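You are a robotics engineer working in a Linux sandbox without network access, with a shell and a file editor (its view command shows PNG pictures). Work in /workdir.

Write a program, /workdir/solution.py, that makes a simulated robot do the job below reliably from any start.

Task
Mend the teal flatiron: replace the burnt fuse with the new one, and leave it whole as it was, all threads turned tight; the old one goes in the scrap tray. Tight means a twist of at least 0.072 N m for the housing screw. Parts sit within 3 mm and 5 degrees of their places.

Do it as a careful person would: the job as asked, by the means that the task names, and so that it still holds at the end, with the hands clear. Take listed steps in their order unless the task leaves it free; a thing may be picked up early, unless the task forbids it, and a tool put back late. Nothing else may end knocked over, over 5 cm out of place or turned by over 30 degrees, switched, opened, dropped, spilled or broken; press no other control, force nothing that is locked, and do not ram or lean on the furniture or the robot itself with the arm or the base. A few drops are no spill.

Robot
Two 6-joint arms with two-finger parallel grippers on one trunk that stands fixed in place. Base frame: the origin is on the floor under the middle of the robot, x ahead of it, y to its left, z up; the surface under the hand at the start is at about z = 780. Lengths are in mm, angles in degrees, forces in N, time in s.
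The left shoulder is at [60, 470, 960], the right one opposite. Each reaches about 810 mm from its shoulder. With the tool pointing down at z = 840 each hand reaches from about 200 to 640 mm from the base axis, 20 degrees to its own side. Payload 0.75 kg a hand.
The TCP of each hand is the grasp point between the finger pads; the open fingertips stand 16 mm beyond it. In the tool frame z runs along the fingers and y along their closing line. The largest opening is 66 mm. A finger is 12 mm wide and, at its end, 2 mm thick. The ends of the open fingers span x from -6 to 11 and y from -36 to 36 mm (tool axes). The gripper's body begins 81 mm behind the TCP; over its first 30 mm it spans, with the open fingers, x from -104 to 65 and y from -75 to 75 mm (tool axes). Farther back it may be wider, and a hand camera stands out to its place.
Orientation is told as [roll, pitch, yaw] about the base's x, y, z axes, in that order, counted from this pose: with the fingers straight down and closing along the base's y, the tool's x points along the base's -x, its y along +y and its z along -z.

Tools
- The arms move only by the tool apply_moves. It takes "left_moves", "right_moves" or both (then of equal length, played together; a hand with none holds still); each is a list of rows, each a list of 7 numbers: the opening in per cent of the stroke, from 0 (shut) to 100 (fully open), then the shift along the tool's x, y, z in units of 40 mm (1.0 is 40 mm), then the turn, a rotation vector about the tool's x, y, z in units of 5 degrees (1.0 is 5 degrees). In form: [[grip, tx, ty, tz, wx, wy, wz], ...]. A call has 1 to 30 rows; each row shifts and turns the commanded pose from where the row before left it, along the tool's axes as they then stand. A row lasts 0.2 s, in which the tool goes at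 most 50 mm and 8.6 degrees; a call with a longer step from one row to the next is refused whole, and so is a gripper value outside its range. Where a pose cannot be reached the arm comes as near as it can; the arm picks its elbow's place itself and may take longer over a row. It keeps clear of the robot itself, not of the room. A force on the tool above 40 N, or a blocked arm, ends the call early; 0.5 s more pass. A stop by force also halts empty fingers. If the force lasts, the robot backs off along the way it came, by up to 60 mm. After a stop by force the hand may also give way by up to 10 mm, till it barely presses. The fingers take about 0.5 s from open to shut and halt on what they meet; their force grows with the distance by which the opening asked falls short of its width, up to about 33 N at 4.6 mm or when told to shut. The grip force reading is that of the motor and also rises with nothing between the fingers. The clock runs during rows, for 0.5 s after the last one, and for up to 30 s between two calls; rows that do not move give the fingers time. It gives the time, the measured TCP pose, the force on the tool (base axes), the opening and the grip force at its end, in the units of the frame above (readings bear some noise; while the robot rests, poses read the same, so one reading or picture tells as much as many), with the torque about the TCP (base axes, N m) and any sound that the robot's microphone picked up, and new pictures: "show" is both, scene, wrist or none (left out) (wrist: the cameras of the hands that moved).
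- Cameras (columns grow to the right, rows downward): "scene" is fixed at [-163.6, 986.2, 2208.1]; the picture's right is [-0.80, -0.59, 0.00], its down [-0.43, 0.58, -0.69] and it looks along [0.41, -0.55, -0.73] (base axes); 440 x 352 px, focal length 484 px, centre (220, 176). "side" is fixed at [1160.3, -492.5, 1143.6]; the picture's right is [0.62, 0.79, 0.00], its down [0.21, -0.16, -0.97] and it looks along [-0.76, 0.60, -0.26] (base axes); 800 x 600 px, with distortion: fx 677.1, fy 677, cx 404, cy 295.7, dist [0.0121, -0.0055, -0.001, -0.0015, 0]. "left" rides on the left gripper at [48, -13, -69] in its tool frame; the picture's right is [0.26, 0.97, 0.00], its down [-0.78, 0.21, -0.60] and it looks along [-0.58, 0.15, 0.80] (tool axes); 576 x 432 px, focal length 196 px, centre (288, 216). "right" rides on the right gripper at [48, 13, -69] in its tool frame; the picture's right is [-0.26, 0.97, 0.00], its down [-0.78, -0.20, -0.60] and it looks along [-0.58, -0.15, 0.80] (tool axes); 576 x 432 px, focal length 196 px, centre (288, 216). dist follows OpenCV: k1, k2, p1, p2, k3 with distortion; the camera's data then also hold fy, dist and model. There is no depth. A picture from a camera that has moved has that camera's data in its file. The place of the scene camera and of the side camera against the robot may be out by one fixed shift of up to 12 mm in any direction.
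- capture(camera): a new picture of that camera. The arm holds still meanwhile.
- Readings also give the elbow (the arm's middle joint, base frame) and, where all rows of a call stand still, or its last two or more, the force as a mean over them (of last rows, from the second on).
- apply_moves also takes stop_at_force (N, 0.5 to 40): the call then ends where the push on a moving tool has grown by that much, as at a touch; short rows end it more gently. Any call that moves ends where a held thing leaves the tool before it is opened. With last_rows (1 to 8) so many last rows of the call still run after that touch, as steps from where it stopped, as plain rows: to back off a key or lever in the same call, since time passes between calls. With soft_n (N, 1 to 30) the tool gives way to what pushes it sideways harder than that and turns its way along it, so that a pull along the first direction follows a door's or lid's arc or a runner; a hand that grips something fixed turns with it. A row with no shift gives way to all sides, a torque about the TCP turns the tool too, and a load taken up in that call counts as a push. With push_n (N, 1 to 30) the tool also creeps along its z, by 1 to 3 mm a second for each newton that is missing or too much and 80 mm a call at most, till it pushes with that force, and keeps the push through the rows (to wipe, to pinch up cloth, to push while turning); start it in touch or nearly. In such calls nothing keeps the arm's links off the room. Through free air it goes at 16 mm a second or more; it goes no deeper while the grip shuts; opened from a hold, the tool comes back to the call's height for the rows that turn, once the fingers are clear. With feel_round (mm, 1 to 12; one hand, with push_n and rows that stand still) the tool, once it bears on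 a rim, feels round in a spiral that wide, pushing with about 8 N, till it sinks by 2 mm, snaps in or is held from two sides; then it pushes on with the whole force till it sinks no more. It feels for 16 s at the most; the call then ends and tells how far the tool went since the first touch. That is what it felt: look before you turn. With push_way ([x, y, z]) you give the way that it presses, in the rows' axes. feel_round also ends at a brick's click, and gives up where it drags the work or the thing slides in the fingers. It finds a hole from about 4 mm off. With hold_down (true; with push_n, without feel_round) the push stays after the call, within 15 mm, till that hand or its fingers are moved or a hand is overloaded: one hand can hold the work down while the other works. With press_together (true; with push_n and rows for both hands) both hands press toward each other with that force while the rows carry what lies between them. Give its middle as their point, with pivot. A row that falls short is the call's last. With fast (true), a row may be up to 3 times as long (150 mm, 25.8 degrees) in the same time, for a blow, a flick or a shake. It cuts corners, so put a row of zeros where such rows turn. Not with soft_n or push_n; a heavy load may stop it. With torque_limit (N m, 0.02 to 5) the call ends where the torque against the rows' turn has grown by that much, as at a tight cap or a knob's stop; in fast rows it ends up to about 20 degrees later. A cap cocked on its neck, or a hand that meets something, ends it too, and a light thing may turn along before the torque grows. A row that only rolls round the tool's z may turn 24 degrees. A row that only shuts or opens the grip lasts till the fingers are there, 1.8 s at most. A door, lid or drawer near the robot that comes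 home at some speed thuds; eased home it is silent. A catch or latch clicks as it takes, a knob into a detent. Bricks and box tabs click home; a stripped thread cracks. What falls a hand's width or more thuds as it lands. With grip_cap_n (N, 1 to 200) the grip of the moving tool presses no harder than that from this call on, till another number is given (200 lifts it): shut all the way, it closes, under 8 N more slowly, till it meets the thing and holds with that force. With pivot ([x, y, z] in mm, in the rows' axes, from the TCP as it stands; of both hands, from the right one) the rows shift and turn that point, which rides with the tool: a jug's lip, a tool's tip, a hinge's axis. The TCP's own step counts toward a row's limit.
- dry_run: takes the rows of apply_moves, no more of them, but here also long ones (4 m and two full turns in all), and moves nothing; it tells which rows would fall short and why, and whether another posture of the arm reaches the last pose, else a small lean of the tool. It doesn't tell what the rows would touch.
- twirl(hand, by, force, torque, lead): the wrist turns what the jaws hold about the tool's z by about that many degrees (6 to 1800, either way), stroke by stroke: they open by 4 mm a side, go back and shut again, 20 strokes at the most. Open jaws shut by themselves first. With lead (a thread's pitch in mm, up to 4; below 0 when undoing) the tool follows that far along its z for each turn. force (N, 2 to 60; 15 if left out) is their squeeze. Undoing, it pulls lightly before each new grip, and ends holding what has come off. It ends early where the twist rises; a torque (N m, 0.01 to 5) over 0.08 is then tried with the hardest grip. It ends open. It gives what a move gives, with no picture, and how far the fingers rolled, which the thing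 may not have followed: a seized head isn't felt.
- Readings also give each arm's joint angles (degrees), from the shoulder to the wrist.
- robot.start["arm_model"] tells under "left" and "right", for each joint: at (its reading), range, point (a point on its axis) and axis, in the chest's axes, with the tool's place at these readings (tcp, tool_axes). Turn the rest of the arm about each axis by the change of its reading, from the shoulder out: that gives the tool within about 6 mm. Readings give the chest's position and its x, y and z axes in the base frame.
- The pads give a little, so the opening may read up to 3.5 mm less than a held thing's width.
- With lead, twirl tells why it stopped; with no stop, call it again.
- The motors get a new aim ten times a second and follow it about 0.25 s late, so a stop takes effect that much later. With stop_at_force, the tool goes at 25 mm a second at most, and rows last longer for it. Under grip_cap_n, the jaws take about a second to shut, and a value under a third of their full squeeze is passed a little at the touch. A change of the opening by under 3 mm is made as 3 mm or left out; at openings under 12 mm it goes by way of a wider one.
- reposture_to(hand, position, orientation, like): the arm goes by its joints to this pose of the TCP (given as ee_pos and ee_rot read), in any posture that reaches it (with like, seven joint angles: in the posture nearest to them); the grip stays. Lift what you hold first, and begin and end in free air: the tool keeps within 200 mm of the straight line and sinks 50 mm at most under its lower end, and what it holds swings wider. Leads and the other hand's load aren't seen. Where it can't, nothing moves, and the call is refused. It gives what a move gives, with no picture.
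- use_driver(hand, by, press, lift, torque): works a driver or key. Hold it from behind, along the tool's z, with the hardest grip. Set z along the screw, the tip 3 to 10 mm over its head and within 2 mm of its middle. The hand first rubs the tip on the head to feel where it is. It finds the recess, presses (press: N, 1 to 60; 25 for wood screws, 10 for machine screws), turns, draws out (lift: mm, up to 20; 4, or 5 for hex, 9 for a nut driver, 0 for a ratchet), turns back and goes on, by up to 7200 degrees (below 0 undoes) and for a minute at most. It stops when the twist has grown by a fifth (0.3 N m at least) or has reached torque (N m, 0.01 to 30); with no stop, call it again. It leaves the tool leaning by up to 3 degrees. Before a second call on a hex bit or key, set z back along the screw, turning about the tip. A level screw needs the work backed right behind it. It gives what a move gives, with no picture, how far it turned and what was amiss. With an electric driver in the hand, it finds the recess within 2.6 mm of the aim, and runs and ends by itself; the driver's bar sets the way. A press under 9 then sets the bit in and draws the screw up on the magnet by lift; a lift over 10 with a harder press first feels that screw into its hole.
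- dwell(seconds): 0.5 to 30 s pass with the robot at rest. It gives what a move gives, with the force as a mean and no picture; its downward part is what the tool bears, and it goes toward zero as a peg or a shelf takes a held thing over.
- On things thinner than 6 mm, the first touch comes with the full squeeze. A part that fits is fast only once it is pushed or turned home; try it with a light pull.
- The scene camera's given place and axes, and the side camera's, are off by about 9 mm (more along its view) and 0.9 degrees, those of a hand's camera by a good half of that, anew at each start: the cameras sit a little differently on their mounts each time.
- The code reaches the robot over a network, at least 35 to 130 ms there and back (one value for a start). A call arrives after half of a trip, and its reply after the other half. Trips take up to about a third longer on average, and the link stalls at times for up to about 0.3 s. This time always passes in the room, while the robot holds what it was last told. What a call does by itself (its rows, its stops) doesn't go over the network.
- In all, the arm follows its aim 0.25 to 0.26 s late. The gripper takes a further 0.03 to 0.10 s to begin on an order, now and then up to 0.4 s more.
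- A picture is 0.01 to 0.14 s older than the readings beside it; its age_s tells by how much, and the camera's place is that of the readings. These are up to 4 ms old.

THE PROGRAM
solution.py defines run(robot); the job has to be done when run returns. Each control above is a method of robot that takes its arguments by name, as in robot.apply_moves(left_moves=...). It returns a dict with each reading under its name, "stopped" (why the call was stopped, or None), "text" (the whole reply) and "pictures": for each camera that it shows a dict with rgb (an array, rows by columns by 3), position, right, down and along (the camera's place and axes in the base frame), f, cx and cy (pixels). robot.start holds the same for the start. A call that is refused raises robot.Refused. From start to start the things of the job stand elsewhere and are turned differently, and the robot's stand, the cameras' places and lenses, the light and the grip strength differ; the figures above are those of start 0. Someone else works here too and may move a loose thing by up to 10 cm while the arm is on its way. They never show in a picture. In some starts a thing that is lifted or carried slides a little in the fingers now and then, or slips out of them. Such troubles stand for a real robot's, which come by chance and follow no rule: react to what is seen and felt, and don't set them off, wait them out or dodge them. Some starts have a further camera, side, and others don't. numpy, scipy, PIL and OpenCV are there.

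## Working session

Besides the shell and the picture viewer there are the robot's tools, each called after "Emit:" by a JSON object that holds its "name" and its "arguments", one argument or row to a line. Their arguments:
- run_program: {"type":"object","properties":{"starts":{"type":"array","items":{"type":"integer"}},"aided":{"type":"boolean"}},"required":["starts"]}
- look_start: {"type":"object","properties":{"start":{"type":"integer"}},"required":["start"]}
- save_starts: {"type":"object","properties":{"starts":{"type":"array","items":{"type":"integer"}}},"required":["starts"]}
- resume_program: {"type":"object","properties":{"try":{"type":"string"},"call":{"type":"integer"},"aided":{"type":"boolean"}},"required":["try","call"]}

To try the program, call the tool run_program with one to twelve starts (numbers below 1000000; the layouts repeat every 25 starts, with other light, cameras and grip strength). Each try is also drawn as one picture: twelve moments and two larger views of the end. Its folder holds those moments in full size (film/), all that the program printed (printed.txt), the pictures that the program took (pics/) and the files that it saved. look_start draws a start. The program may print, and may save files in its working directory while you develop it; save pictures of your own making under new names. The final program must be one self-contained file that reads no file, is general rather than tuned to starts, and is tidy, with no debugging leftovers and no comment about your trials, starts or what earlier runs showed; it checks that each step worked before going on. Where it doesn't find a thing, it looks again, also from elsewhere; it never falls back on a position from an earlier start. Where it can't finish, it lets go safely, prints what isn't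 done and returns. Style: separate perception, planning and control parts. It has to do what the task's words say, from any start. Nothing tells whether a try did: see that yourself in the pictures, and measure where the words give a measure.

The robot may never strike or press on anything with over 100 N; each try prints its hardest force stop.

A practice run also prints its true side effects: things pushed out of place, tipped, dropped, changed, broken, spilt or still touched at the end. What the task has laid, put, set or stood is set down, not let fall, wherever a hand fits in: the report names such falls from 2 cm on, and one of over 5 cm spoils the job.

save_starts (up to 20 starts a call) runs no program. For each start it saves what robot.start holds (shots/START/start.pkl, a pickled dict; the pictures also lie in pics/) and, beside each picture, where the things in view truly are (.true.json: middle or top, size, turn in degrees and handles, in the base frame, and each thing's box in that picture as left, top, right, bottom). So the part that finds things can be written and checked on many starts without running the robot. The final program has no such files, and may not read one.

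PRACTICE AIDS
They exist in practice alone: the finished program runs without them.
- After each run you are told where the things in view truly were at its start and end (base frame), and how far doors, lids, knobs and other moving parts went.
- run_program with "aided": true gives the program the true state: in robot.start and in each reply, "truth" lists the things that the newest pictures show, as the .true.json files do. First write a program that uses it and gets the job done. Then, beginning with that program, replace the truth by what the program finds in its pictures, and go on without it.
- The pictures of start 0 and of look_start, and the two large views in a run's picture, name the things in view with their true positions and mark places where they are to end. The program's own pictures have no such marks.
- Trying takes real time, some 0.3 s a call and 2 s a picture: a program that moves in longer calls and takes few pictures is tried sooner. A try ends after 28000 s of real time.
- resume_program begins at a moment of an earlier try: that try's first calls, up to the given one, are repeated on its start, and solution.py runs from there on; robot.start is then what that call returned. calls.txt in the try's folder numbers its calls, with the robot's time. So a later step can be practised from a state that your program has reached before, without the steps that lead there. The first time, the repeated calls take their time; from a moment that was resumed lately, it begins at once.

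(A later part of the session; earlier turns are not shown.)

```bash
cd /workdir && cat src/e_arm.py
```

```text
class Mishap(Exception):
    """A step did not work out. It may at another try, after a new look."""


class Caught(Mishap):
    """A part does not come out of the iron."""


class Stuck(Exception):
    """The job cannot go on."""


class Arm:
    """One arm, moved in true poses, with the joints' friction made up for."""

    LEADS = np.array([[0.12, -0.2, 0.1, 0.1, 0.25, 0.15], [-0.14, -0.4, -0.7, -0.15, -0.4, -0.2]])
    JUMP = np.array([0.04, 0.1, 0.15, 0.12, 0.12, 0.15])
    MOST_PULL = np.array([1.2, 3.0, 2.5, 1.5, 2.2, 2.2])
    SHOULDER_LOAD = -2.1
    STRAIGHTEST = 4.0
    STROKE = 66.0

    def __init__(self, robot, side):
        self.robot, self.side = robot, side
        start = robot.start
        self.chain = Chain(start["arm_model"][side], np.array(start["chest position"]).round())
        self.sounds = ""
        self.take(start)
        self.picture = start["pictures"][side]
        axes = np.array([self.picture["right"], self.picture["down"], self.picture["along"]]).T
        camera = frame(self.picture["position"], Rotation.from_matrix(axes).as_matrix())
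        self.calibration = Calibration(self.chain, inverse(self.read_pose) @ camera)
        self.doubt = 25.0
        self.gains = np.ones(3)
        self.command = self.q.copy()
        self.opening = min(self.gap, self.STROKE)

    def take(self, reply):
        """Keeps the readings of a reply."""
        self.reply = reply
        self.read_pose = pose_of_reading(reply[self.side + "_ee_pos"], reply[self.side + "_ee_rot"])
        q = self.chain.joints_of(reply[self.side + "_joint angles"])
        pose, jacobian = self.chain.forward(q, True)
        weights = np.array([0.4, 0.4, 0.4, 1, 1, 1])
        system = np.vstack([jacobian * weights[:, None], np.eye(6)])
        self.q = q + np.linalg.lstsq(system, np.r_[offset(pose, self.read_pose) * weights, np.zeros(6)], rcond=None)[0]
        self.force = np.array(reply.get(self.side + "_mean force", reply[self.side + "_force"]))
        self.gap = reply[self.side + "_finger_gap"]
        self.sounds += "".join(line for line in reply["text"].splitlines() if "heard" in line)

    @property
    def pose(self):
        return self.calibration.tool(self.q)

    @property
    def popped(self):
        """Whether the last catch that was heard let go."""
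        return "pop" in self.sounds.rpartition("snap")[2]

    def view(self):
        self.picture = self.robot.capture(camera=self.side)["pictures"][self.side]
        view = View(self.picture, self.calibration, self.q.copy(), self.gap)
        view.develop(self.gains)
        return view

    def lead(self, q, direction):
        """How far each command has to run ahead of its joint to move it in the given direction."""
        lead = np.where(direction > 0, self.LEADS[0], self.LEADS[1])
        if direction[1] < 0:
            lead[1] += self.SHOULDER_LOAD * np.hypot(*(self.chain.forward(q)[:2, 3] - self.chain.shoulder[:2])) / 500
        return lead

    @property
    def idle(self):
        """The command at which friction holds every joint still."""
        return self.q + (self.lead(self.q, -np.ones(6)) + self.LEADS[0]) / 2

    def resync(self):
        """Makes the robot's commanded pose the one kept here, with no joint pulling."""
        command = self.idle
        pose = self.chain.forward(command)
        angles = Rotation.from_matrix(pose[:3, :3] @ TOOL_DOWN).as_euler("xyz", degrees=True)
        with contextlib.suppress(self.robot.Refused):
            self.take(self.robot.reposture_to(hand=self.side, position=pose[:3, 3].tolist(),
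                                              orientation=angles.tolist(), like=self.reply[self.side + "_joint angles"]))
            self.command = command

    def send(self, rows, **options):
        """Sends rows of opening (mm), shift (mm) and turn (degrees). Returns why the robot stopped early, or None."""
        rows = (np.array(rows, float) / np.r_[self.STROKE / 100, 40, 40, 40, 5, 5, 5]).round(7).tolist()
        for first in range(0, len(rows), 30):
            self.take(self.robot.apply_moves(**{self.side + "_moves": rows[first:first + 30]}, **options))
            if self.reply["stopped"]:
                self.command = self.q.copy()
                return self.reply["stopped"]
        return None

    def play(self, commands, rest=1, **options):
        """Sends joint commands, one a row, and some rows at rest."""
        poses = [self.chain.forward(self.command)]
        for command in commands:
            self.command = np.clip(command, self.chain.low + 1, self.chain.high - 1)
            self.command[2] = max(command[2], self.chain.crank + self.STRAIGHTEST)
            last, pose = poses[-1], self.chain.forward(self.command)
            gap = offset(last, pose)
            pieces = int(max(np.linalg.norm(gap[:3]) / 48, np.linalg.norm(gap[3:]) / 8.4)) + 1
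            poses += [blend(last, pose, (i + 1) / pieces) for i in range(pieces)]
        steps = [inverse(a) @ b for a, b in zip(poses, poses[1:])] + [np.eye(4)] * rest
        return self.send([np.r_[self.opening, step[:3, 3], turn_of(step)] for step in steps], **options)

    def follow(self, path):
        """Moves through joint angles, one set a row."""
        commands, lead, turned_at = [], self.command - self.q, self.q.copy()
        for q in path:
            moving = np.abs(q - turned_at) > 0.06
            lead = np.where(moving, self.lead(q, q - turned_at), lead)
            turned_at = np.where(moving, q, turned_at)
            commands.append(q + lead)
        return self.play(commands)

    def line(self, target, step=20.0):
        """Moves straight to a pose, by so many mm a row."""
        start = self.pose
        gap = offset(start, target)
        count = int(max(np.linalg.norm(gap[:3]) / step, np.linalg.norm(gap[3:]) / 7.0)) + 1
        return self.follow([self.calibration.joints(blend(start, target, (i + 1) / count)) for i in range(count)])

    def motions(self, focus):
        """How a point that rides with the tool moves, and how the tool turns, for one degree of each joint."""
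        pose, jacobian = self.chain.forward(self.q, True)
        jacobian[:3] += np.radians(np.cross(jacobian[3:].T, pose[:3, :3] @ focus)).T
        return jacobian

    def error(self, target, focus):
        return offset(self.pose @ frame(focus), target @ frame(focus))

    def nudge(self, target, tolerance=(0.5, 0.5, 1.0, 0.9, 0.9, 0.6), focus=(0, 0, 0)):
        """One correction toward a pose, by those joints that help more than their stick-slip harms."""
        scale = 1 / np.array(tolerance)
        error, jacobian = self.error(target, focus) * scale, self.motions(focus) * scale[:, None]
        best = None
        for used in itertools.product((True, False), repeat=6):
            used = np.array(used)
            change = np.zeros(6)
            change[used] = np.linalg.lstsq(jacobian[:, used], error, rcond=None)[0]
            cost = np.sum((jacobian @ change - error) ** 2) + np.sum((jacobian[:, used] * self.JUMP[used]) ** 2) * 0.5
            if used.any() and (best is None or cost < best[0]):
                best = cost, change, used
        _, change, used = best
        wanted = self.q + change + self.lead(self.q, change) - np.sign(change) * self.JUMP
        further = self.command + change * 0.8
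        command = np.where(change > 0, np.maximum(wanted, further), np.minimum(wanted, further))
        command = np.where(used, command, self.command)
        return self.play([np.clip(command, self.idle - self.MOST_PULL, self.idle + self.MOST_PULL)])

    def settle(self, target, across=0.5, along=1.5, twist=0.6, focus=(0, 0, 0), tries=6):
        """Corrects the pose until the readings show it near enough: sideways, in height and in heading.

        The longer that takes, the more is let pass, so that it ends on one of the better tries.
        """
        tolerance = np.array([across, across, along, 0.9, 0.9, twist])
        for tried in range(3 * tries):
            slack = max(0.5 + tried / tries, 1)
            if (np.abs(self.error(target, focus)) < tolerance * slack).all() or self.force[2] > 12:
                break
            self.nudge(target, tolerance, focus)

    def thread(self, target, focus, twist, through):
        """Takes a point that rides with the tool down to its place at a pose, and a little through it."""
        q = self.calibration.joints(target)
        q[1] += 4 / self.motions(focus)[2, 1]
        self.settle(self.calibration.tool(q), 0.3, 1.0, twist, focus, 12)
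        return self.creep(focus, through - self.error(target, focus)[2])

    def creep(self, focus, drop):
        """Lowers a point that rides with the tool by the shoulder alone, in steps that hardly overshoot."""
        command, goal, urge = self.idle, apply(self.pose, focus)[2] - drop, -2.5
        for _ in range(14):
            height = apply(self.pose, focus)[2]
            if height < goal or self.force[2] > 6:
                break
            command[1] = self.q[1] + self.LEADS[0, 1] - (height - goal + urge) / self.motions(focus)[2, 1]
            stopped = self.play([command])
            if stopped:
                return stopped
            urge += 0.5 * (height - apply(self.pose, focus)[2] < 0.3)
        return None

    def rise(self, start, height):
        """Goes up to a height over a pose in short steps, well centred."""
        for level in np.arange(height, self.pose[2, 3] - start[2, 3] + 0.5, -1.7)[::-1]:
            self.settle(raised(start, level), 0.6, 1.0, tries=2)

    def glide(self, target):
        """Moves sideways to a pose in short steps, none of them upward."""
        for _ in range(14):
            gap = offset(target, self.pose)
            left = np.linalg.norm(gap[:2])
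            if left < 0.9:
                break
            self.nudge(shifted(target, np.r_[gap[:2] * max(1 - 2.5 / left, 0), min(gap[2], 0)]))

    def roll(self, angle, **options):
        return self.play([self.command + (0, 0, 0, 0, 0, angle)], **options)

    def sink(self, target, beyond=0.0, step=3.0, bearing=5.0, free=None, focus=(0, 0, 0), up=UP):
        """Goes down to a pose, or beyond it, in short steps and well centred, until the hand bears on something.

        Returns the height over the pose at which it ends, and whether it bears.
        """
        forces, height = [], np.inf
        for _ in range(60):
            before, height = height, self.pose[2, 3] - target[2, 3]
            if free is not None and height < 3 and self.force[2] > free + bearing:
                return height, True
            if height + beyond < (0.7 if before - height > 0.15 else 1.6):
                break
            stopped = self.nudge(shifted(target, up / up[2] * max(height - step, -beyond)), focus=focus)
            forces.append(self.force[2])
            if stopped or forces[-1] > (min(np.median(forces[:3]), 2.0) if free is None else free + 2) + bearing:
                return self.pose[2, 3] - target[2, 3], True
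        return self.pose[2, 3] - target[2, 3], False

    def grip(self, opening, rest=2):
        self.opening = opening
        return self.play([], rest)

    @contextlib.contextmanager
    def pinching(self, force):
        """Keeps the fingers shut with a small force meanwhile."""
        opening, self.opening = self.opening, 0.0
        self.play([], 10, grip_cap_n=force)
        try:
            yield
        finally:
            self.grip(opening, 4)
            self.play([], 1, grip_cap_n=200)

    def press(self, force):
        """Pushes straight down for a moment. The command is not known after that, until a resync."""
        self.send([np.r_[self.opening, np.zeros(6)]] * 8, push_n=force, push_way=(-self.pose[2, :3]).tolist())
        self.command = self.q.copy()

    def strokes(self, count, angle, opening, shut):
        """Opens, rolls back, shuts and rolls on by an angle, so many times; ends shut."""
        def rows(grip, roll):
            pieces = max(2, int(np.ceil(abs(roll) / 23)))
            return [[grip, 0, 0, 0, 0, 0, share] for share in [0] + [roll / pieces] * pieces + [0]]
        self.opening = shut
        return self.send((rows(opening, -angle) + rows(shut, angle)) * count)
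```

```bash
cd /workdir && cat dev/trace.py && cat dev/e48.py && cat dev/plans.py && cat dev/build.sh dev/mk2.sh dev/allplans.sh
```

```text
# ---- development trace (not part of the final program) ----
import re, pickle, builtins, time, traceback, os, copy
np.set_printoptions(precision=1, suppress=True, linewidth=220)
_logf = open('log.txt', 'w'); _D = [0]; _J = [None]; _N = [0]; _CALLS = [0]; _T = [0.0]
def log(*a): builtins.print('%6.1f %4d' % (_T[0], _CALLS[0]), ' ' * _D[0] + ' '.join(str(x) for x in a), file=_logf, flush=True)
def _p(pose):
    return '%s y%.1f t%.1f' % (pose[:3, 3], heading(pose), np.degrees(np.arccos(min(abs(pose[2, 2]), 1))))
def _s(a):
    if isinstance(a, Arm): return a.side
    if isinstance(a, Part): return a.name
    if isinstance(a, Thing): return 'iron' if SOLEPLATE in a.shapes else 'tray' if TRAY in a.shapes else 'thing'
    if isinstance(a, Grip): return 'grip(%s lean %s w %s hd %.0f)' % (a.arm.side, a.lean, a.hold.width, heading(a.pose))
    if isinstance(a, Move): return 'move(%s -> %s)' % (_s(a.grip), _p(a.pose))
    if isinstance(a, Stance): return 'stance(%s %s lean %s to %s sw %s)' % (a.arm.side, *a[1:])
    if isinstance(a, View): return 'v%d' % getattr(a, 'n', -1)
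    if isinstance(a, np.ndarray) and a.shape == (4, 4): return _p(a)
    if isinstance(a, (list, tuple)): return '[' + ','.join(_s(x) for x in a[:4]) + ('..' if len(a) > 4 else '') + ']'
    if isinstance(a, (float, np.floating)): return '%.2f' % a
    return str(a)
def _wrap(cls, name, after=None, before=True):
    f = getattr(cls, name, None)
    if f is None: return
    def g(self, *a, **k):
        if before: log('>' + name, *map(_s, a))
        _D[0] += 1; t = time.process_time()
        try: r = f(self, *a, **k)
        finally: _D[0] -= 1
        if after:
            x = after(self, a, r); t = time.process_time() - t
            log('<' + name, x, '(cpu %.1f)' % t if t > 1.5 else '')
        return r
    setattr(cls, name, g)
def _arm(A, T=None):
    o = A.reply
    return '%s %s F%s tz %.3f gap %.1f' % (A.pose[:3, 3], '' if T is None else 'e%s' % offset(T, A.pose), A.force, np.dot(o[A.side + '_ft_torque'], A.pose[:3, 2]), A.gap)
_take = Arm.take; _SEEN = {}
def _take2(self, reply):
    _take(self, reply); _T[0] = reply['time_s']
    x = [l for l in reply['text'].splitlines() if 'heard' in l]
    for l in reply['text'].splitlines():
        key = re.sub(r'[-0-9., \[\]]+', '#', l)[:60]; _SEEN[key] = _SEEN.get(key, 0) + 1
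        if not re.match(r'(time_s|left_|right_|chest|truth|heard)', l) and _SEEN[key] < 6: log('TEXT', l[:260])
    if x or reply['stopped']: log('!!', x, (reply['stopped'] or '')[:160], 'F', self.force)
Arm.take = _take2
_CENTRES = {'skirt': (0, 0, 26), 'tank': (-15, 0, 42.5), 'housing': (-1, 0, 82), 'heel rest': (-117, 0, 64), 'soleplate': (-15, 0, 30), 'new fuse': (-72, 0, 19.5), 'burnt fuse': (-72, 0, 19.5)}
class _Counted:
    def __init__(self, robot): self._r = robot; self.start = robot.start; self.Refused = robot.Refused; self.last = None
    def __getattr__(self, n):
        f = getattr(self._r, n)
        def g(*a, **k):
            if time.time() - _W > _LIMIT: raise _Done()
            _CALLS[0] += 1; r = f(*a, **k); self.last = r; return r
        return g
_view = Arm.view
VIEWS = []
def _shapes(thing): return [next((n for n, v in globals().items() if v is s), None) or next('HEADS.' + e for e, v in HEADS.items() if v is s) for s in thing.shapes]
def _view2(self):
    v = _view(self); v.n = _N[0]; _N[0] += 1
    truth = self.robot.last.get('truth') or []; J = _J[0]
    d = dict(side=self.side, q=self.q.copy(), gap=self.gap, values=self.calibration.values.copy(), mount=self.calibration.mount, gains=self.gains.copy(), truth=truth,
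             pic={k: x for k, x in self.picture.items() if k != 'rgb'}, iron=(_shapes(J.iron), J.iron.pose.copy()), board=J.bench.board.pose.copy(),
             loose=[(t.name, _shapes(t), t.pose.copy()) for t in J.bench.loose], held=J.held and J.held.name, t=_T[0], call=_CALLS[0])
    VIEWS.append(d); pickle.dump((self.robot.start['arm_model'], VIEWS), open('views.pkl', 'wb'))
    if _SAVE_PICS: cv2.imwrite('v%03d.png' % v.n, self.picture['rgb'][..., ::-1])
    out = []
    for t in truth:
        key = next((k for k in ('soleplate', 'screw', 'needle') if k in t['name'] and 'driver' not in t['name']), None) or next((p.name for p in J.bench.loose if p.name in t['name']), None)
        if key and 'centre' in t and _LAST.get((key, round(t['centre'][1] / 60))) != (t['centre'], t.get('yaw'), t.get('tilt')):
            _LAST[key, round(t['centre'][1] / 60)] = (t['centre'], t.get('yaw'), t.get('tilt')); out.append('%s %s y%s t%s' % (key, [round(x) for x in t['centre']], t.get('yaw'), t.get('tilt')))
    log('VIEW', v.n, self.side, '| '.join(out))
    return v
_LIMIT = 5400; _W = time.time(); _LAST = {}; _SAVE_PICS = False
Arm.view = _view2
_Sighting = Bench.sighting
def _sighting(self, thing, views, spread, pose=None, **o):
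    s = _Sighting(self, thing, views, spread, pose, **o); ref = thing.pose if pose is None else pose
    if not _QUIET[0]: log('sight', _s(thing), 'q%.2f n%d' % (s.quality, s.count), 'd', np.r_[apply(s.pose, thing.middle) - apply(ref, thing.middle), offset(ref, s.pose)[3:]], 'sd', s.doubt)
    return s
Bench.sighting = _sighting; _QUIET = [0]
_seek = Bench.seek
def _seek2(self, thing, *a, **k):
    _QUIET[0] += 1
    try: r = _seek(self, thing, *a, **k)
    finally: _QUIET[0] -= 1
    log('seek', _s(thing), r, *( (thing.place, 'y%.1f' % heading(thing.pose)) if r else ())); return r
Bench.seek = _seek2
for _n in 'search pick set_down release insert stand_over turn_screw lost close_on bring draw_out stand_up'.split(): _wrap(Job, _n)
_wrap(Job, 'travel', lambda s, a, r: _s(a[0]) + ' ' + _arm(a[0], a[1]), False)
_wrap(Job, 'locate', lambda s, a, r: '%s %s %s' % (_s(a[0]), a[0].place, _p(a[0].pose)), False)
_wrap(Job, 'calibrate', lambda s, a, r: '%s %s iron %s board %s' % (a[0].side, a[0].calibration.values, _p(s.iron.pose), _p(s.bench.board.pose)))
_wrap(Job, 'ready', lambda s, a, r: _arm(a[0].arm, a[1]), False)
_wrap(Job, 'needle_enters', lambda s, a, r: r, False); _wrap(Job, 'stir', lambda s, a, r: r)
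_fk = find_knob
def find_knob(view, place):
    r = _fk(view, place); log('knob', r); return r
_wrap(Arm, 'thread', lambda s, a, r: '%s focus e%s' % (_arm(s, a[0]), -s.error(a[0], a[1])), False)
for _n in ('stands_out', 'resists'): _wrap(Job, _n, lambda s, a, r: '%s %s turned %.2f' % (a[1:], r, s.out[a[0].end]), False)
_wrap(Job, 'pick', lambda s, a, r: _arm(a[1].arm), False)
_wrap(Job, 'back_off', lambda s, a, r: _arm(a[0]), False)
for _n in ('parking', 'carry', 'turning_stance', 'pinching_stance', 'side_view'): _wrap(Planner, _n, lambda s, a, r: _s(r), False)
_wrap(Arm, 'settle', lambda s, a, r: _arm(s, a[0]) + (' focus e%s' % -s.error(a[0], a[4]) if len(a) > 4 else ''), False)
_wrap(Arm, 'sink', lambda s, a, r: _s(r) + ' ' + _arm(s, a[0]), False)
for _n in ('grip', 'press', 'strokes', 'pinch'): _wrap(Arm, _n, lambda s, a, r: _s(a) + ' ' + _arm(s), False)
_fh = find_head
def find_head(view, place, *a):
    r = _fh(view, place, *a); log('head', r if r is None else (r - place)[:2], 'in tool', r if r is None else apply(inverse(view.tool), r)); return r
_resync = Arm.resync
def _resync2(self):
    q, c, p = self.q.copy(), self.command.copy(), self.pose; _resync(self); d = offset(p, self.pose)
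    if np.abs(d).max() > 1.5 or np.abs(c - self.idle).max() > 2.5 or (c == self.command).all(): log('resync', self.side, 'lead was', c - q, 'moved', d, 'REFUSED' * bool((c == self.command).all()))
Arm.resync = _resync2
_wrap(Job, 'weigh_up', lambda s, a, r: '%s F%s' % (offset(s._g0, s.grip.pose), s.grip.arm.force), False); _wu = Job.weigh_up
def _wu2(self): self._g0 = self.grip.pose; return _wu(self)
Job.weigh_up = _wu2
_cand = candidates
def candidates(*a, **k):
    r = _cand(*a, **k)
    if not _QUIET[0]: log('cands', ['%.2f %s' % (s, apply(p, a[1].middle)[:2].round()) for s, p in r])
    return r
MOVES = []; _play = Arm.play
def _play2(self, commands, rest=1, **o):
    q0, c0 = self.q.copy(), self.command.copy(); r = _play(self, commands, rest, **o)
    MOVES.append((_CALLS[0], self.side, q0, c0, len(commands), self.q.copy(), self.command.copy(), self.force.copy(), _AIM[0])); _AIM[0] = None
    if len(MOVES) % 20 == 0: pickle.dump(MOVES, open('moves.pkl', 'wb'))
    return r
Arm.play = _play2; _nudge = Arm.nudge; _AIM = [None]
def _nudge2(self, target, *a, **k):
    _AIM[0] = self.calibration.joints(target); return _nudge(self, target, *a, **k)
Arm.nudge = _nudge2
for _c in (Mishap, Stuck):
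    def _init(self, *a): Exception.__init__(self, *a); log('**', type(self).__name__, *a)
    _c.__init__ = _init
_steps = Job.steps
class _Done(BaseException): pass
def _steps2(self):
    def one(name, f):
        def g():
            if _UNTIL and _UNTIL in name: raise _Done()
            log('==', name, 'wall %.0f' % (time.time() - _W)); return f()
        return name, g
    return [one(*s) for s in _steps(self)]
Job.steps = _steps2; _UNTIL = None
def run(robot):
    global _W
    _W = time.time()
    job = _J[0] = Job(_Counted(robot))
    m = re.search(r'(?:start|mock/)(\d+)', os.getcwd()); job.n = int(m.group(1)) if m else int(sum(robot.start['left_ee_pos']) * 10); log('cwd', os.getcwd(), job.n)
    try: job.run()
    except _Done: pass
    except Exception: log(traceback.format_exc()); print(traceback.format_exc()[-500:])
    log('== end wall %.0f' % (time.time() - _W))

# experiment: gates of the housing (needle watched, screws stirred), cure by pinching
_LIMIT = 3900
def truth(J, *names, quiet=False):
    T = J.arms[0].robot.capture(camera='scene').get('truth') or []
    T = [t for t in T if any(n in t['name'] for n in names) and 'driver' not in t['name'] and 'centre' in t and t['centre'][0] < 760]
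    T.sort(key=lambda t: (t['name'].split()[-1], t['centre'][1]))
    s = ' | '.join('%s %s t%s' % (t['name'].split()[-1][:4], [round(x) for x in t['centre']], t.get('tilt')) for t in T)
    if not quiet: log('TRUE', s)
    return T
def screws(J):
    T = truth(J, 'screw', 'teal housing', 'soleplate'); S = [t for t in T if 'screw' in t['name']]
    return ' '.join('%.0f/%s' % (t['centre'][2], t.get('tilt')) for t in S), len(S) == 2 and all(t['centre'][2] < 856.2 and (t.get('tilt') or 0) < 21 for t in S)
def screw_truth(J, end):
    at = apply(J.iron.pose, (SCREWS[end], 0, DECK)); T = [t for t in truth(J, 'screw') if np.linalg.norm(np.array(t['centre'])[:2] - at[:2]) < 30 and t['centre'][2] > 845]
    return '%.0f/%s' % (T[0]['centre'][2], T[0].get('tilt')) if T else None
_su = Job.stand_up
def _su2(self, stance, leaning):
    t0 = screw_truth(self, stance.end); ahead = unit(self.at_screw(stance)[:3, 0] * (1, 1, 0))
    _su(self, stance, leaning); t1 = screw_truth(self, stance.end)
    log('CURE', stance.end, 'lean', stance.lean, 'along %.1f across %.1f' % (leaning @ ahead, np.cross(ahead, leaning)[2]), 'tilt', t0, '->', t1)
Job.stand_up = _su2
def _dir(r):
    a = _RNG.uniform(0, 6.283); return r * np.array([np.cos(a), np.sin(a), 0])
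def placed(J, part):
    v = VIEWS_[-1]; rest = Thing([s for s in J.iron.shapes if s not in part.shapes], J.iron.pose)
    s = Sighting([v], Thing(part.shapes, J.iron.pose), [rest, J.bench.board], (3, 3, 3, 2, 2, 2)); r = Sighting([v], rest, [Thing(part.shapes, J.iron.pose), J.bench.board], (3, 3, 0.5, .3, .3, 2))
    log('PLACED', part.name, offset(r.pose, s.pose), 'q %.2f %.2f n %d %d' % (s.quality, r.quality, s.count, r.count))
VIEWS_ = []; _v3 = Arm.view
def _view3(self):
    VIEWS_[:] = [_v3(self)]; return VIEWS_[0]
Arm.view = _view3
def cycle(J, trials, dirty):
    housing = J.parts['housing']; eye = np.eye(4); ngate, sgate = housing.gates
    if housing not in J.bench.loose: log('BEFORE', screws(J))
    J.pick(housing, J.any_grip(housing)); arm = J.grip.arm; truth(J, 'screw', 'teal housing', 'needle')
    for aside in ([_dir(5.0)] if trials else []) + list(spiral(8)):
        went = J.insert(housing, ngate, eye, aside); T = {t['name'].split()[-1]: t['centre'][2] for t in truth(J, 'needle', 'teal housing')}
        log('NEEDLE aside %.1f went %s' % (np.linalg.norm(aside), went), 'push', T.get('needle', 0) - T.get('housing', 0) + 33 if went else '')
        if went: break
    for k in range(trials + 3):
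        last = k >= trials; d = _dir(0 if last and not dirty else _RNG.choice([1.3, 2.0]) if dirty or k % 3 else 0)
        tool = shifted(J.take_aim(eye), d); focus = apply(inverse(J.grip.pose), sgate.point)
        if arm.pose[2, 3] - tool[2, 3] > sgate.height + 8: arm.line(raised(tool, sgate.height + 7), 4)
        arm.thread(raised(tool, sgate.height), focus, 0.25); bears = arm.sink(raised(tool, 2.8), step=2, focus=focus); a = screws(J)
        if last and dirty: tool = shifted(tool, -d); break
        tool = shifted(tool, -d); p = J.iron.pose; c = _CALLS[0]
        stirred = J.stir(raised(tool, 2.8), focus); tool = J.take_aim(eye); arm.settle(raised(tool, 2.8), 0.4, 0.8, 0.3, focus); b = screws(J)
        log('GATE aside %.1f' % np.linalg.norm(d), _s(bears), a, '->', b, stirred, 'iron moved', offset(p, J.iron.pose)[[0, 1, 5]], 'calls', _CALLS[0] - c)
        if last and b[1]: break
        if k < trials + 2:
            for h in (4.5, 6, 8, 10): arm.settle(raised(tool, h), 0.6, 1.0, tries=2)
            arm.line(raised(tool, sgate.height + 9), 4)
    arm.sink(tool, beyond=4.0, bearing=6, focus=focus); tool = arm.pose; J.leave_in_seat(); J.locate(J.iron, arm, tool, 46); placed(J, housing); log('SEATED', screws(J))
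_st48 = Job.steps
def _st48b(self):
    global _RNG
    _RNG = np.random.default_rng(self.n); J = self; S = _st48(self)
    def cure(end):
        t = screw_truth(J, end)
        if t is None or not t.startswith('855'):
            for _ in range(2):
                try: J.back_off(J.stand_over(end).arm, 25); break
                except Mishap: pass
            log('RESULT', end, t, '->', screw_truth(J, end))
    cy = lambda trials, dirty: [('c', lambda: (log('== cycle wall %.0f' % (time.time() - _W)), cycle(J, trials, dirty))), ('n', lambda: cure('nose')), ('r', lambda: cure('rear'))]
    return S[:5] + cy(5, False) + (cy(0, True) * 3 + cy(3, False)) * 10
Job.steps = _st48b
"""planner only: python3 dev/plans.py starts... -> v/plans.png"""
import sys,os
os.environ['OMP_NUM_THREADS']='1'; os.environ['OPENBLAS_NUM_THREADS']='1'
starts=[int(a) for a in sys.argv[1:]]; src=open('/workdir/dev/mock.py').read().split('M=Mock()')[0]; ims=[]
for n in starts:
    sys.argv=['',str(n)]; exec(src); M=Mock(); J=_J[0]=Job(_Counted(M)); B=J.bench; Pn=J.planner; t0=time.time()
    J.iron.pose=B.board.pose=M.iron.copy(); J.tray.pose=M.tray.pose; heel,housing,tank,skirt,old,new,needle=J.parts.values(); new.pose=M.parts['new fuse'].pose
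    B.loose=[J.tray,new]; B.map.bare[:]=True; B.map.bare[[0,-1]]=B.map.bare[:,[0,-1]]=True
    for t in [J.iron,*B.loose,*M.extra]: B.map.bare&=~B.map.covered(t,6)
    out=[]; seq=[heel,housing,tank,skirt]; G=lambda g:'%s%d%s'%(g.arm.side[0].upper(),g.lean,'s' if g.hold.width<12 else '')
    V=lambda arm,T,o:'' if Pn.vantage(arm,J.iron,T,o) is not None else '!VANT'
    def H(part,g):
        if not part.anchors or part in B.loose: return V(g.arm,(part if part in B.loose else J.iron).pose@g.pose,g.hold.opening)
        if not g.helper: return '(NOHOLD)'
        p=g.helper[0],J.iron.pose@g.helper[1]
        o='(x%.0f l%.0f%s)'%(apply(inverse(J.iron.pose)@p[1],(0,0,TIP_Z))[0],np.degrees(np.arccos(-p[1][2,2])),V(p[0],p[1],20))
        B.hands=[Thing([OTHER_HAND],p[1])]; o+=V(g.arm,J.iron.pose@g.pose,g.hold.opening); B.hands=[]; return o
    def off(part): part.pose=J.iron.pose; J.iron.shapes=[s for s in J.iron.shapes if s not in part.shapes]; B.loose.append(part)
    for k,part in enumerate(seq):
        if k==1:
            g=[next(Pn.steadied_first(needle,Pn.first_grips(needle)))]; out.append('needle '+(G(g[0])+H(needle,g[0]) if g else 'NONE'))
            J.iron.shapes=[LOOSE_NEEDLE if s is NEEDLE else s for s in J.iron.shapes if s not in HEADS.values()]; housing.shapes=[HOUSING,LOOSE_NEEDLE]
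            for e in SCREWS: s=Pn.turning_stance(e); out.append(e+' '+(s and '%s l%d t%d s%.0f%s'%(s.arm.side[0].upper(),s.lean,s.toward,s.swing,V(s.arm,stance_pose(s,J.iron.pose),28)) or 'NONE'))
        m=Pn.parking(seq[k:],[old,new])
        if not m: out.append(part.name+' NONE'); break
        out.append(part.name[:4]+' '+G(m.grip)+H(part,m.grip)); off(part)
        if part is housing:
            part.pose=raised(J.iron.pose,39); a=m.grip.arm; q0=a.q; a.q=a.calibration.joints(part.pose@m.grip.pose); o=next(x for x in J.arms if x is not a); o.q=o.calibration.joints(rest_pose(o)); o.doubt=0
            p=Pn.side_view(o,part,m.grip); pt=apply(part.pose,(NEEDLE_X,0,DECK))
            out.append('WATCH '+('NONE' if p is None else 'd%.0f hd%.0f wr%s %s'%(np.linalg.norm(p[:3,3]-pt),heading(p),apply(p,(0,0,-200)).round(),'' if Pn.route(o,p) is not None else 'NOROUTE'))); a.q=q0
        part.pose=m.pose
    else:
        floor=J.tray.pose[2,3]+TRAY_FLOOR
        for part,goals,way in((old,[B.laid(old,J.tray.place,heading(J.tray.pose)+y,floor) for y in range(0,360,30)],Pn.LIFT),(new,new.seats(J.iron.pose),Pn.way_out(new))):
            o=part.name[:3]
            for _ in range(3):
                m,direct=Pn.carry(part,goals,way)
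                if not m: o+=' NONE'; break
                o+=' '+G(m.grip)+H(part,m.grip)
                if part not in B.loose: off(part)
                if not(direct and part is new): part.pose=m.pose
                if direct: break
            out.append(o)
    print(n,M.iron[:2,3].astype(int),' | '.join(out),'%.0fs'%(time.time()-t0),flush=True)
    im=np.full((150,300,3),255,np.uint8)
    for t in [B.board,*B.others(),*M.extra]:
        c=apply(inverse(M.iron)@t.pose,t.corners)[:,:2]; h=cv2.convexHull(np.int32(np.c_[150-c[:,0]/3,100+c[:,1]/3])); col=t.solids[0].colour[::-1]; cv2.fillPoly(im,[h],col)
    cv2.putText(im,'%d %s'%(n,M.iron[:2,3].astype(int)),(5,14),0,.45,(0,0,0)); ims.append(im)
ims+=[ims[0]*0]*(-len(ims)%4); cv2.imwrite('/workdir/v/plans%d.png'%starts[0],np.vstack([np.hstack(ims[i:i+4]) for i in range(0,len(ims),4)]))
#!/bin/bash
# build.sh [extra dev files...]: solution.py = src/*.py + extras
cd /workdir; cat src/*.py "$@" > solution.py; python3 -m py_compile solution.py && wc -l solution.py
#!/bin/bash
# mock runs, two at a time; prints a digest
cd /workdir; printf '%s\n' "$@" | xargs -P2 -I{} sh -c 'timeout 900 python3 dev/mock.py {} > /tmp/m_$(echo {} | cut -d" " -f1) 2>&1'
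for a in "$@"; do n=${a%% *}; echo "--- $a"; cut -c1-200 /tmp/m_$n | tail -8; grep -e '== end' -e '\*\*' -e 'MOCK [oesuj]' mock/$n/log.txt | cut -c1-230 | sed 's/np.float64//g;s/: True//g' | tail -${TAIL:-12}; done
cd /workdir; (timeout 550 python3 dev/plans.py 0 1 2 3 4 5 8 > /tmp/p1 2>&1 &  timeout 550 python3 dev/plans.py 10 12 16 17 22 23 > /tmp/p2 2>&1; wait); cat /tmp/p1 /tmp/p2
```

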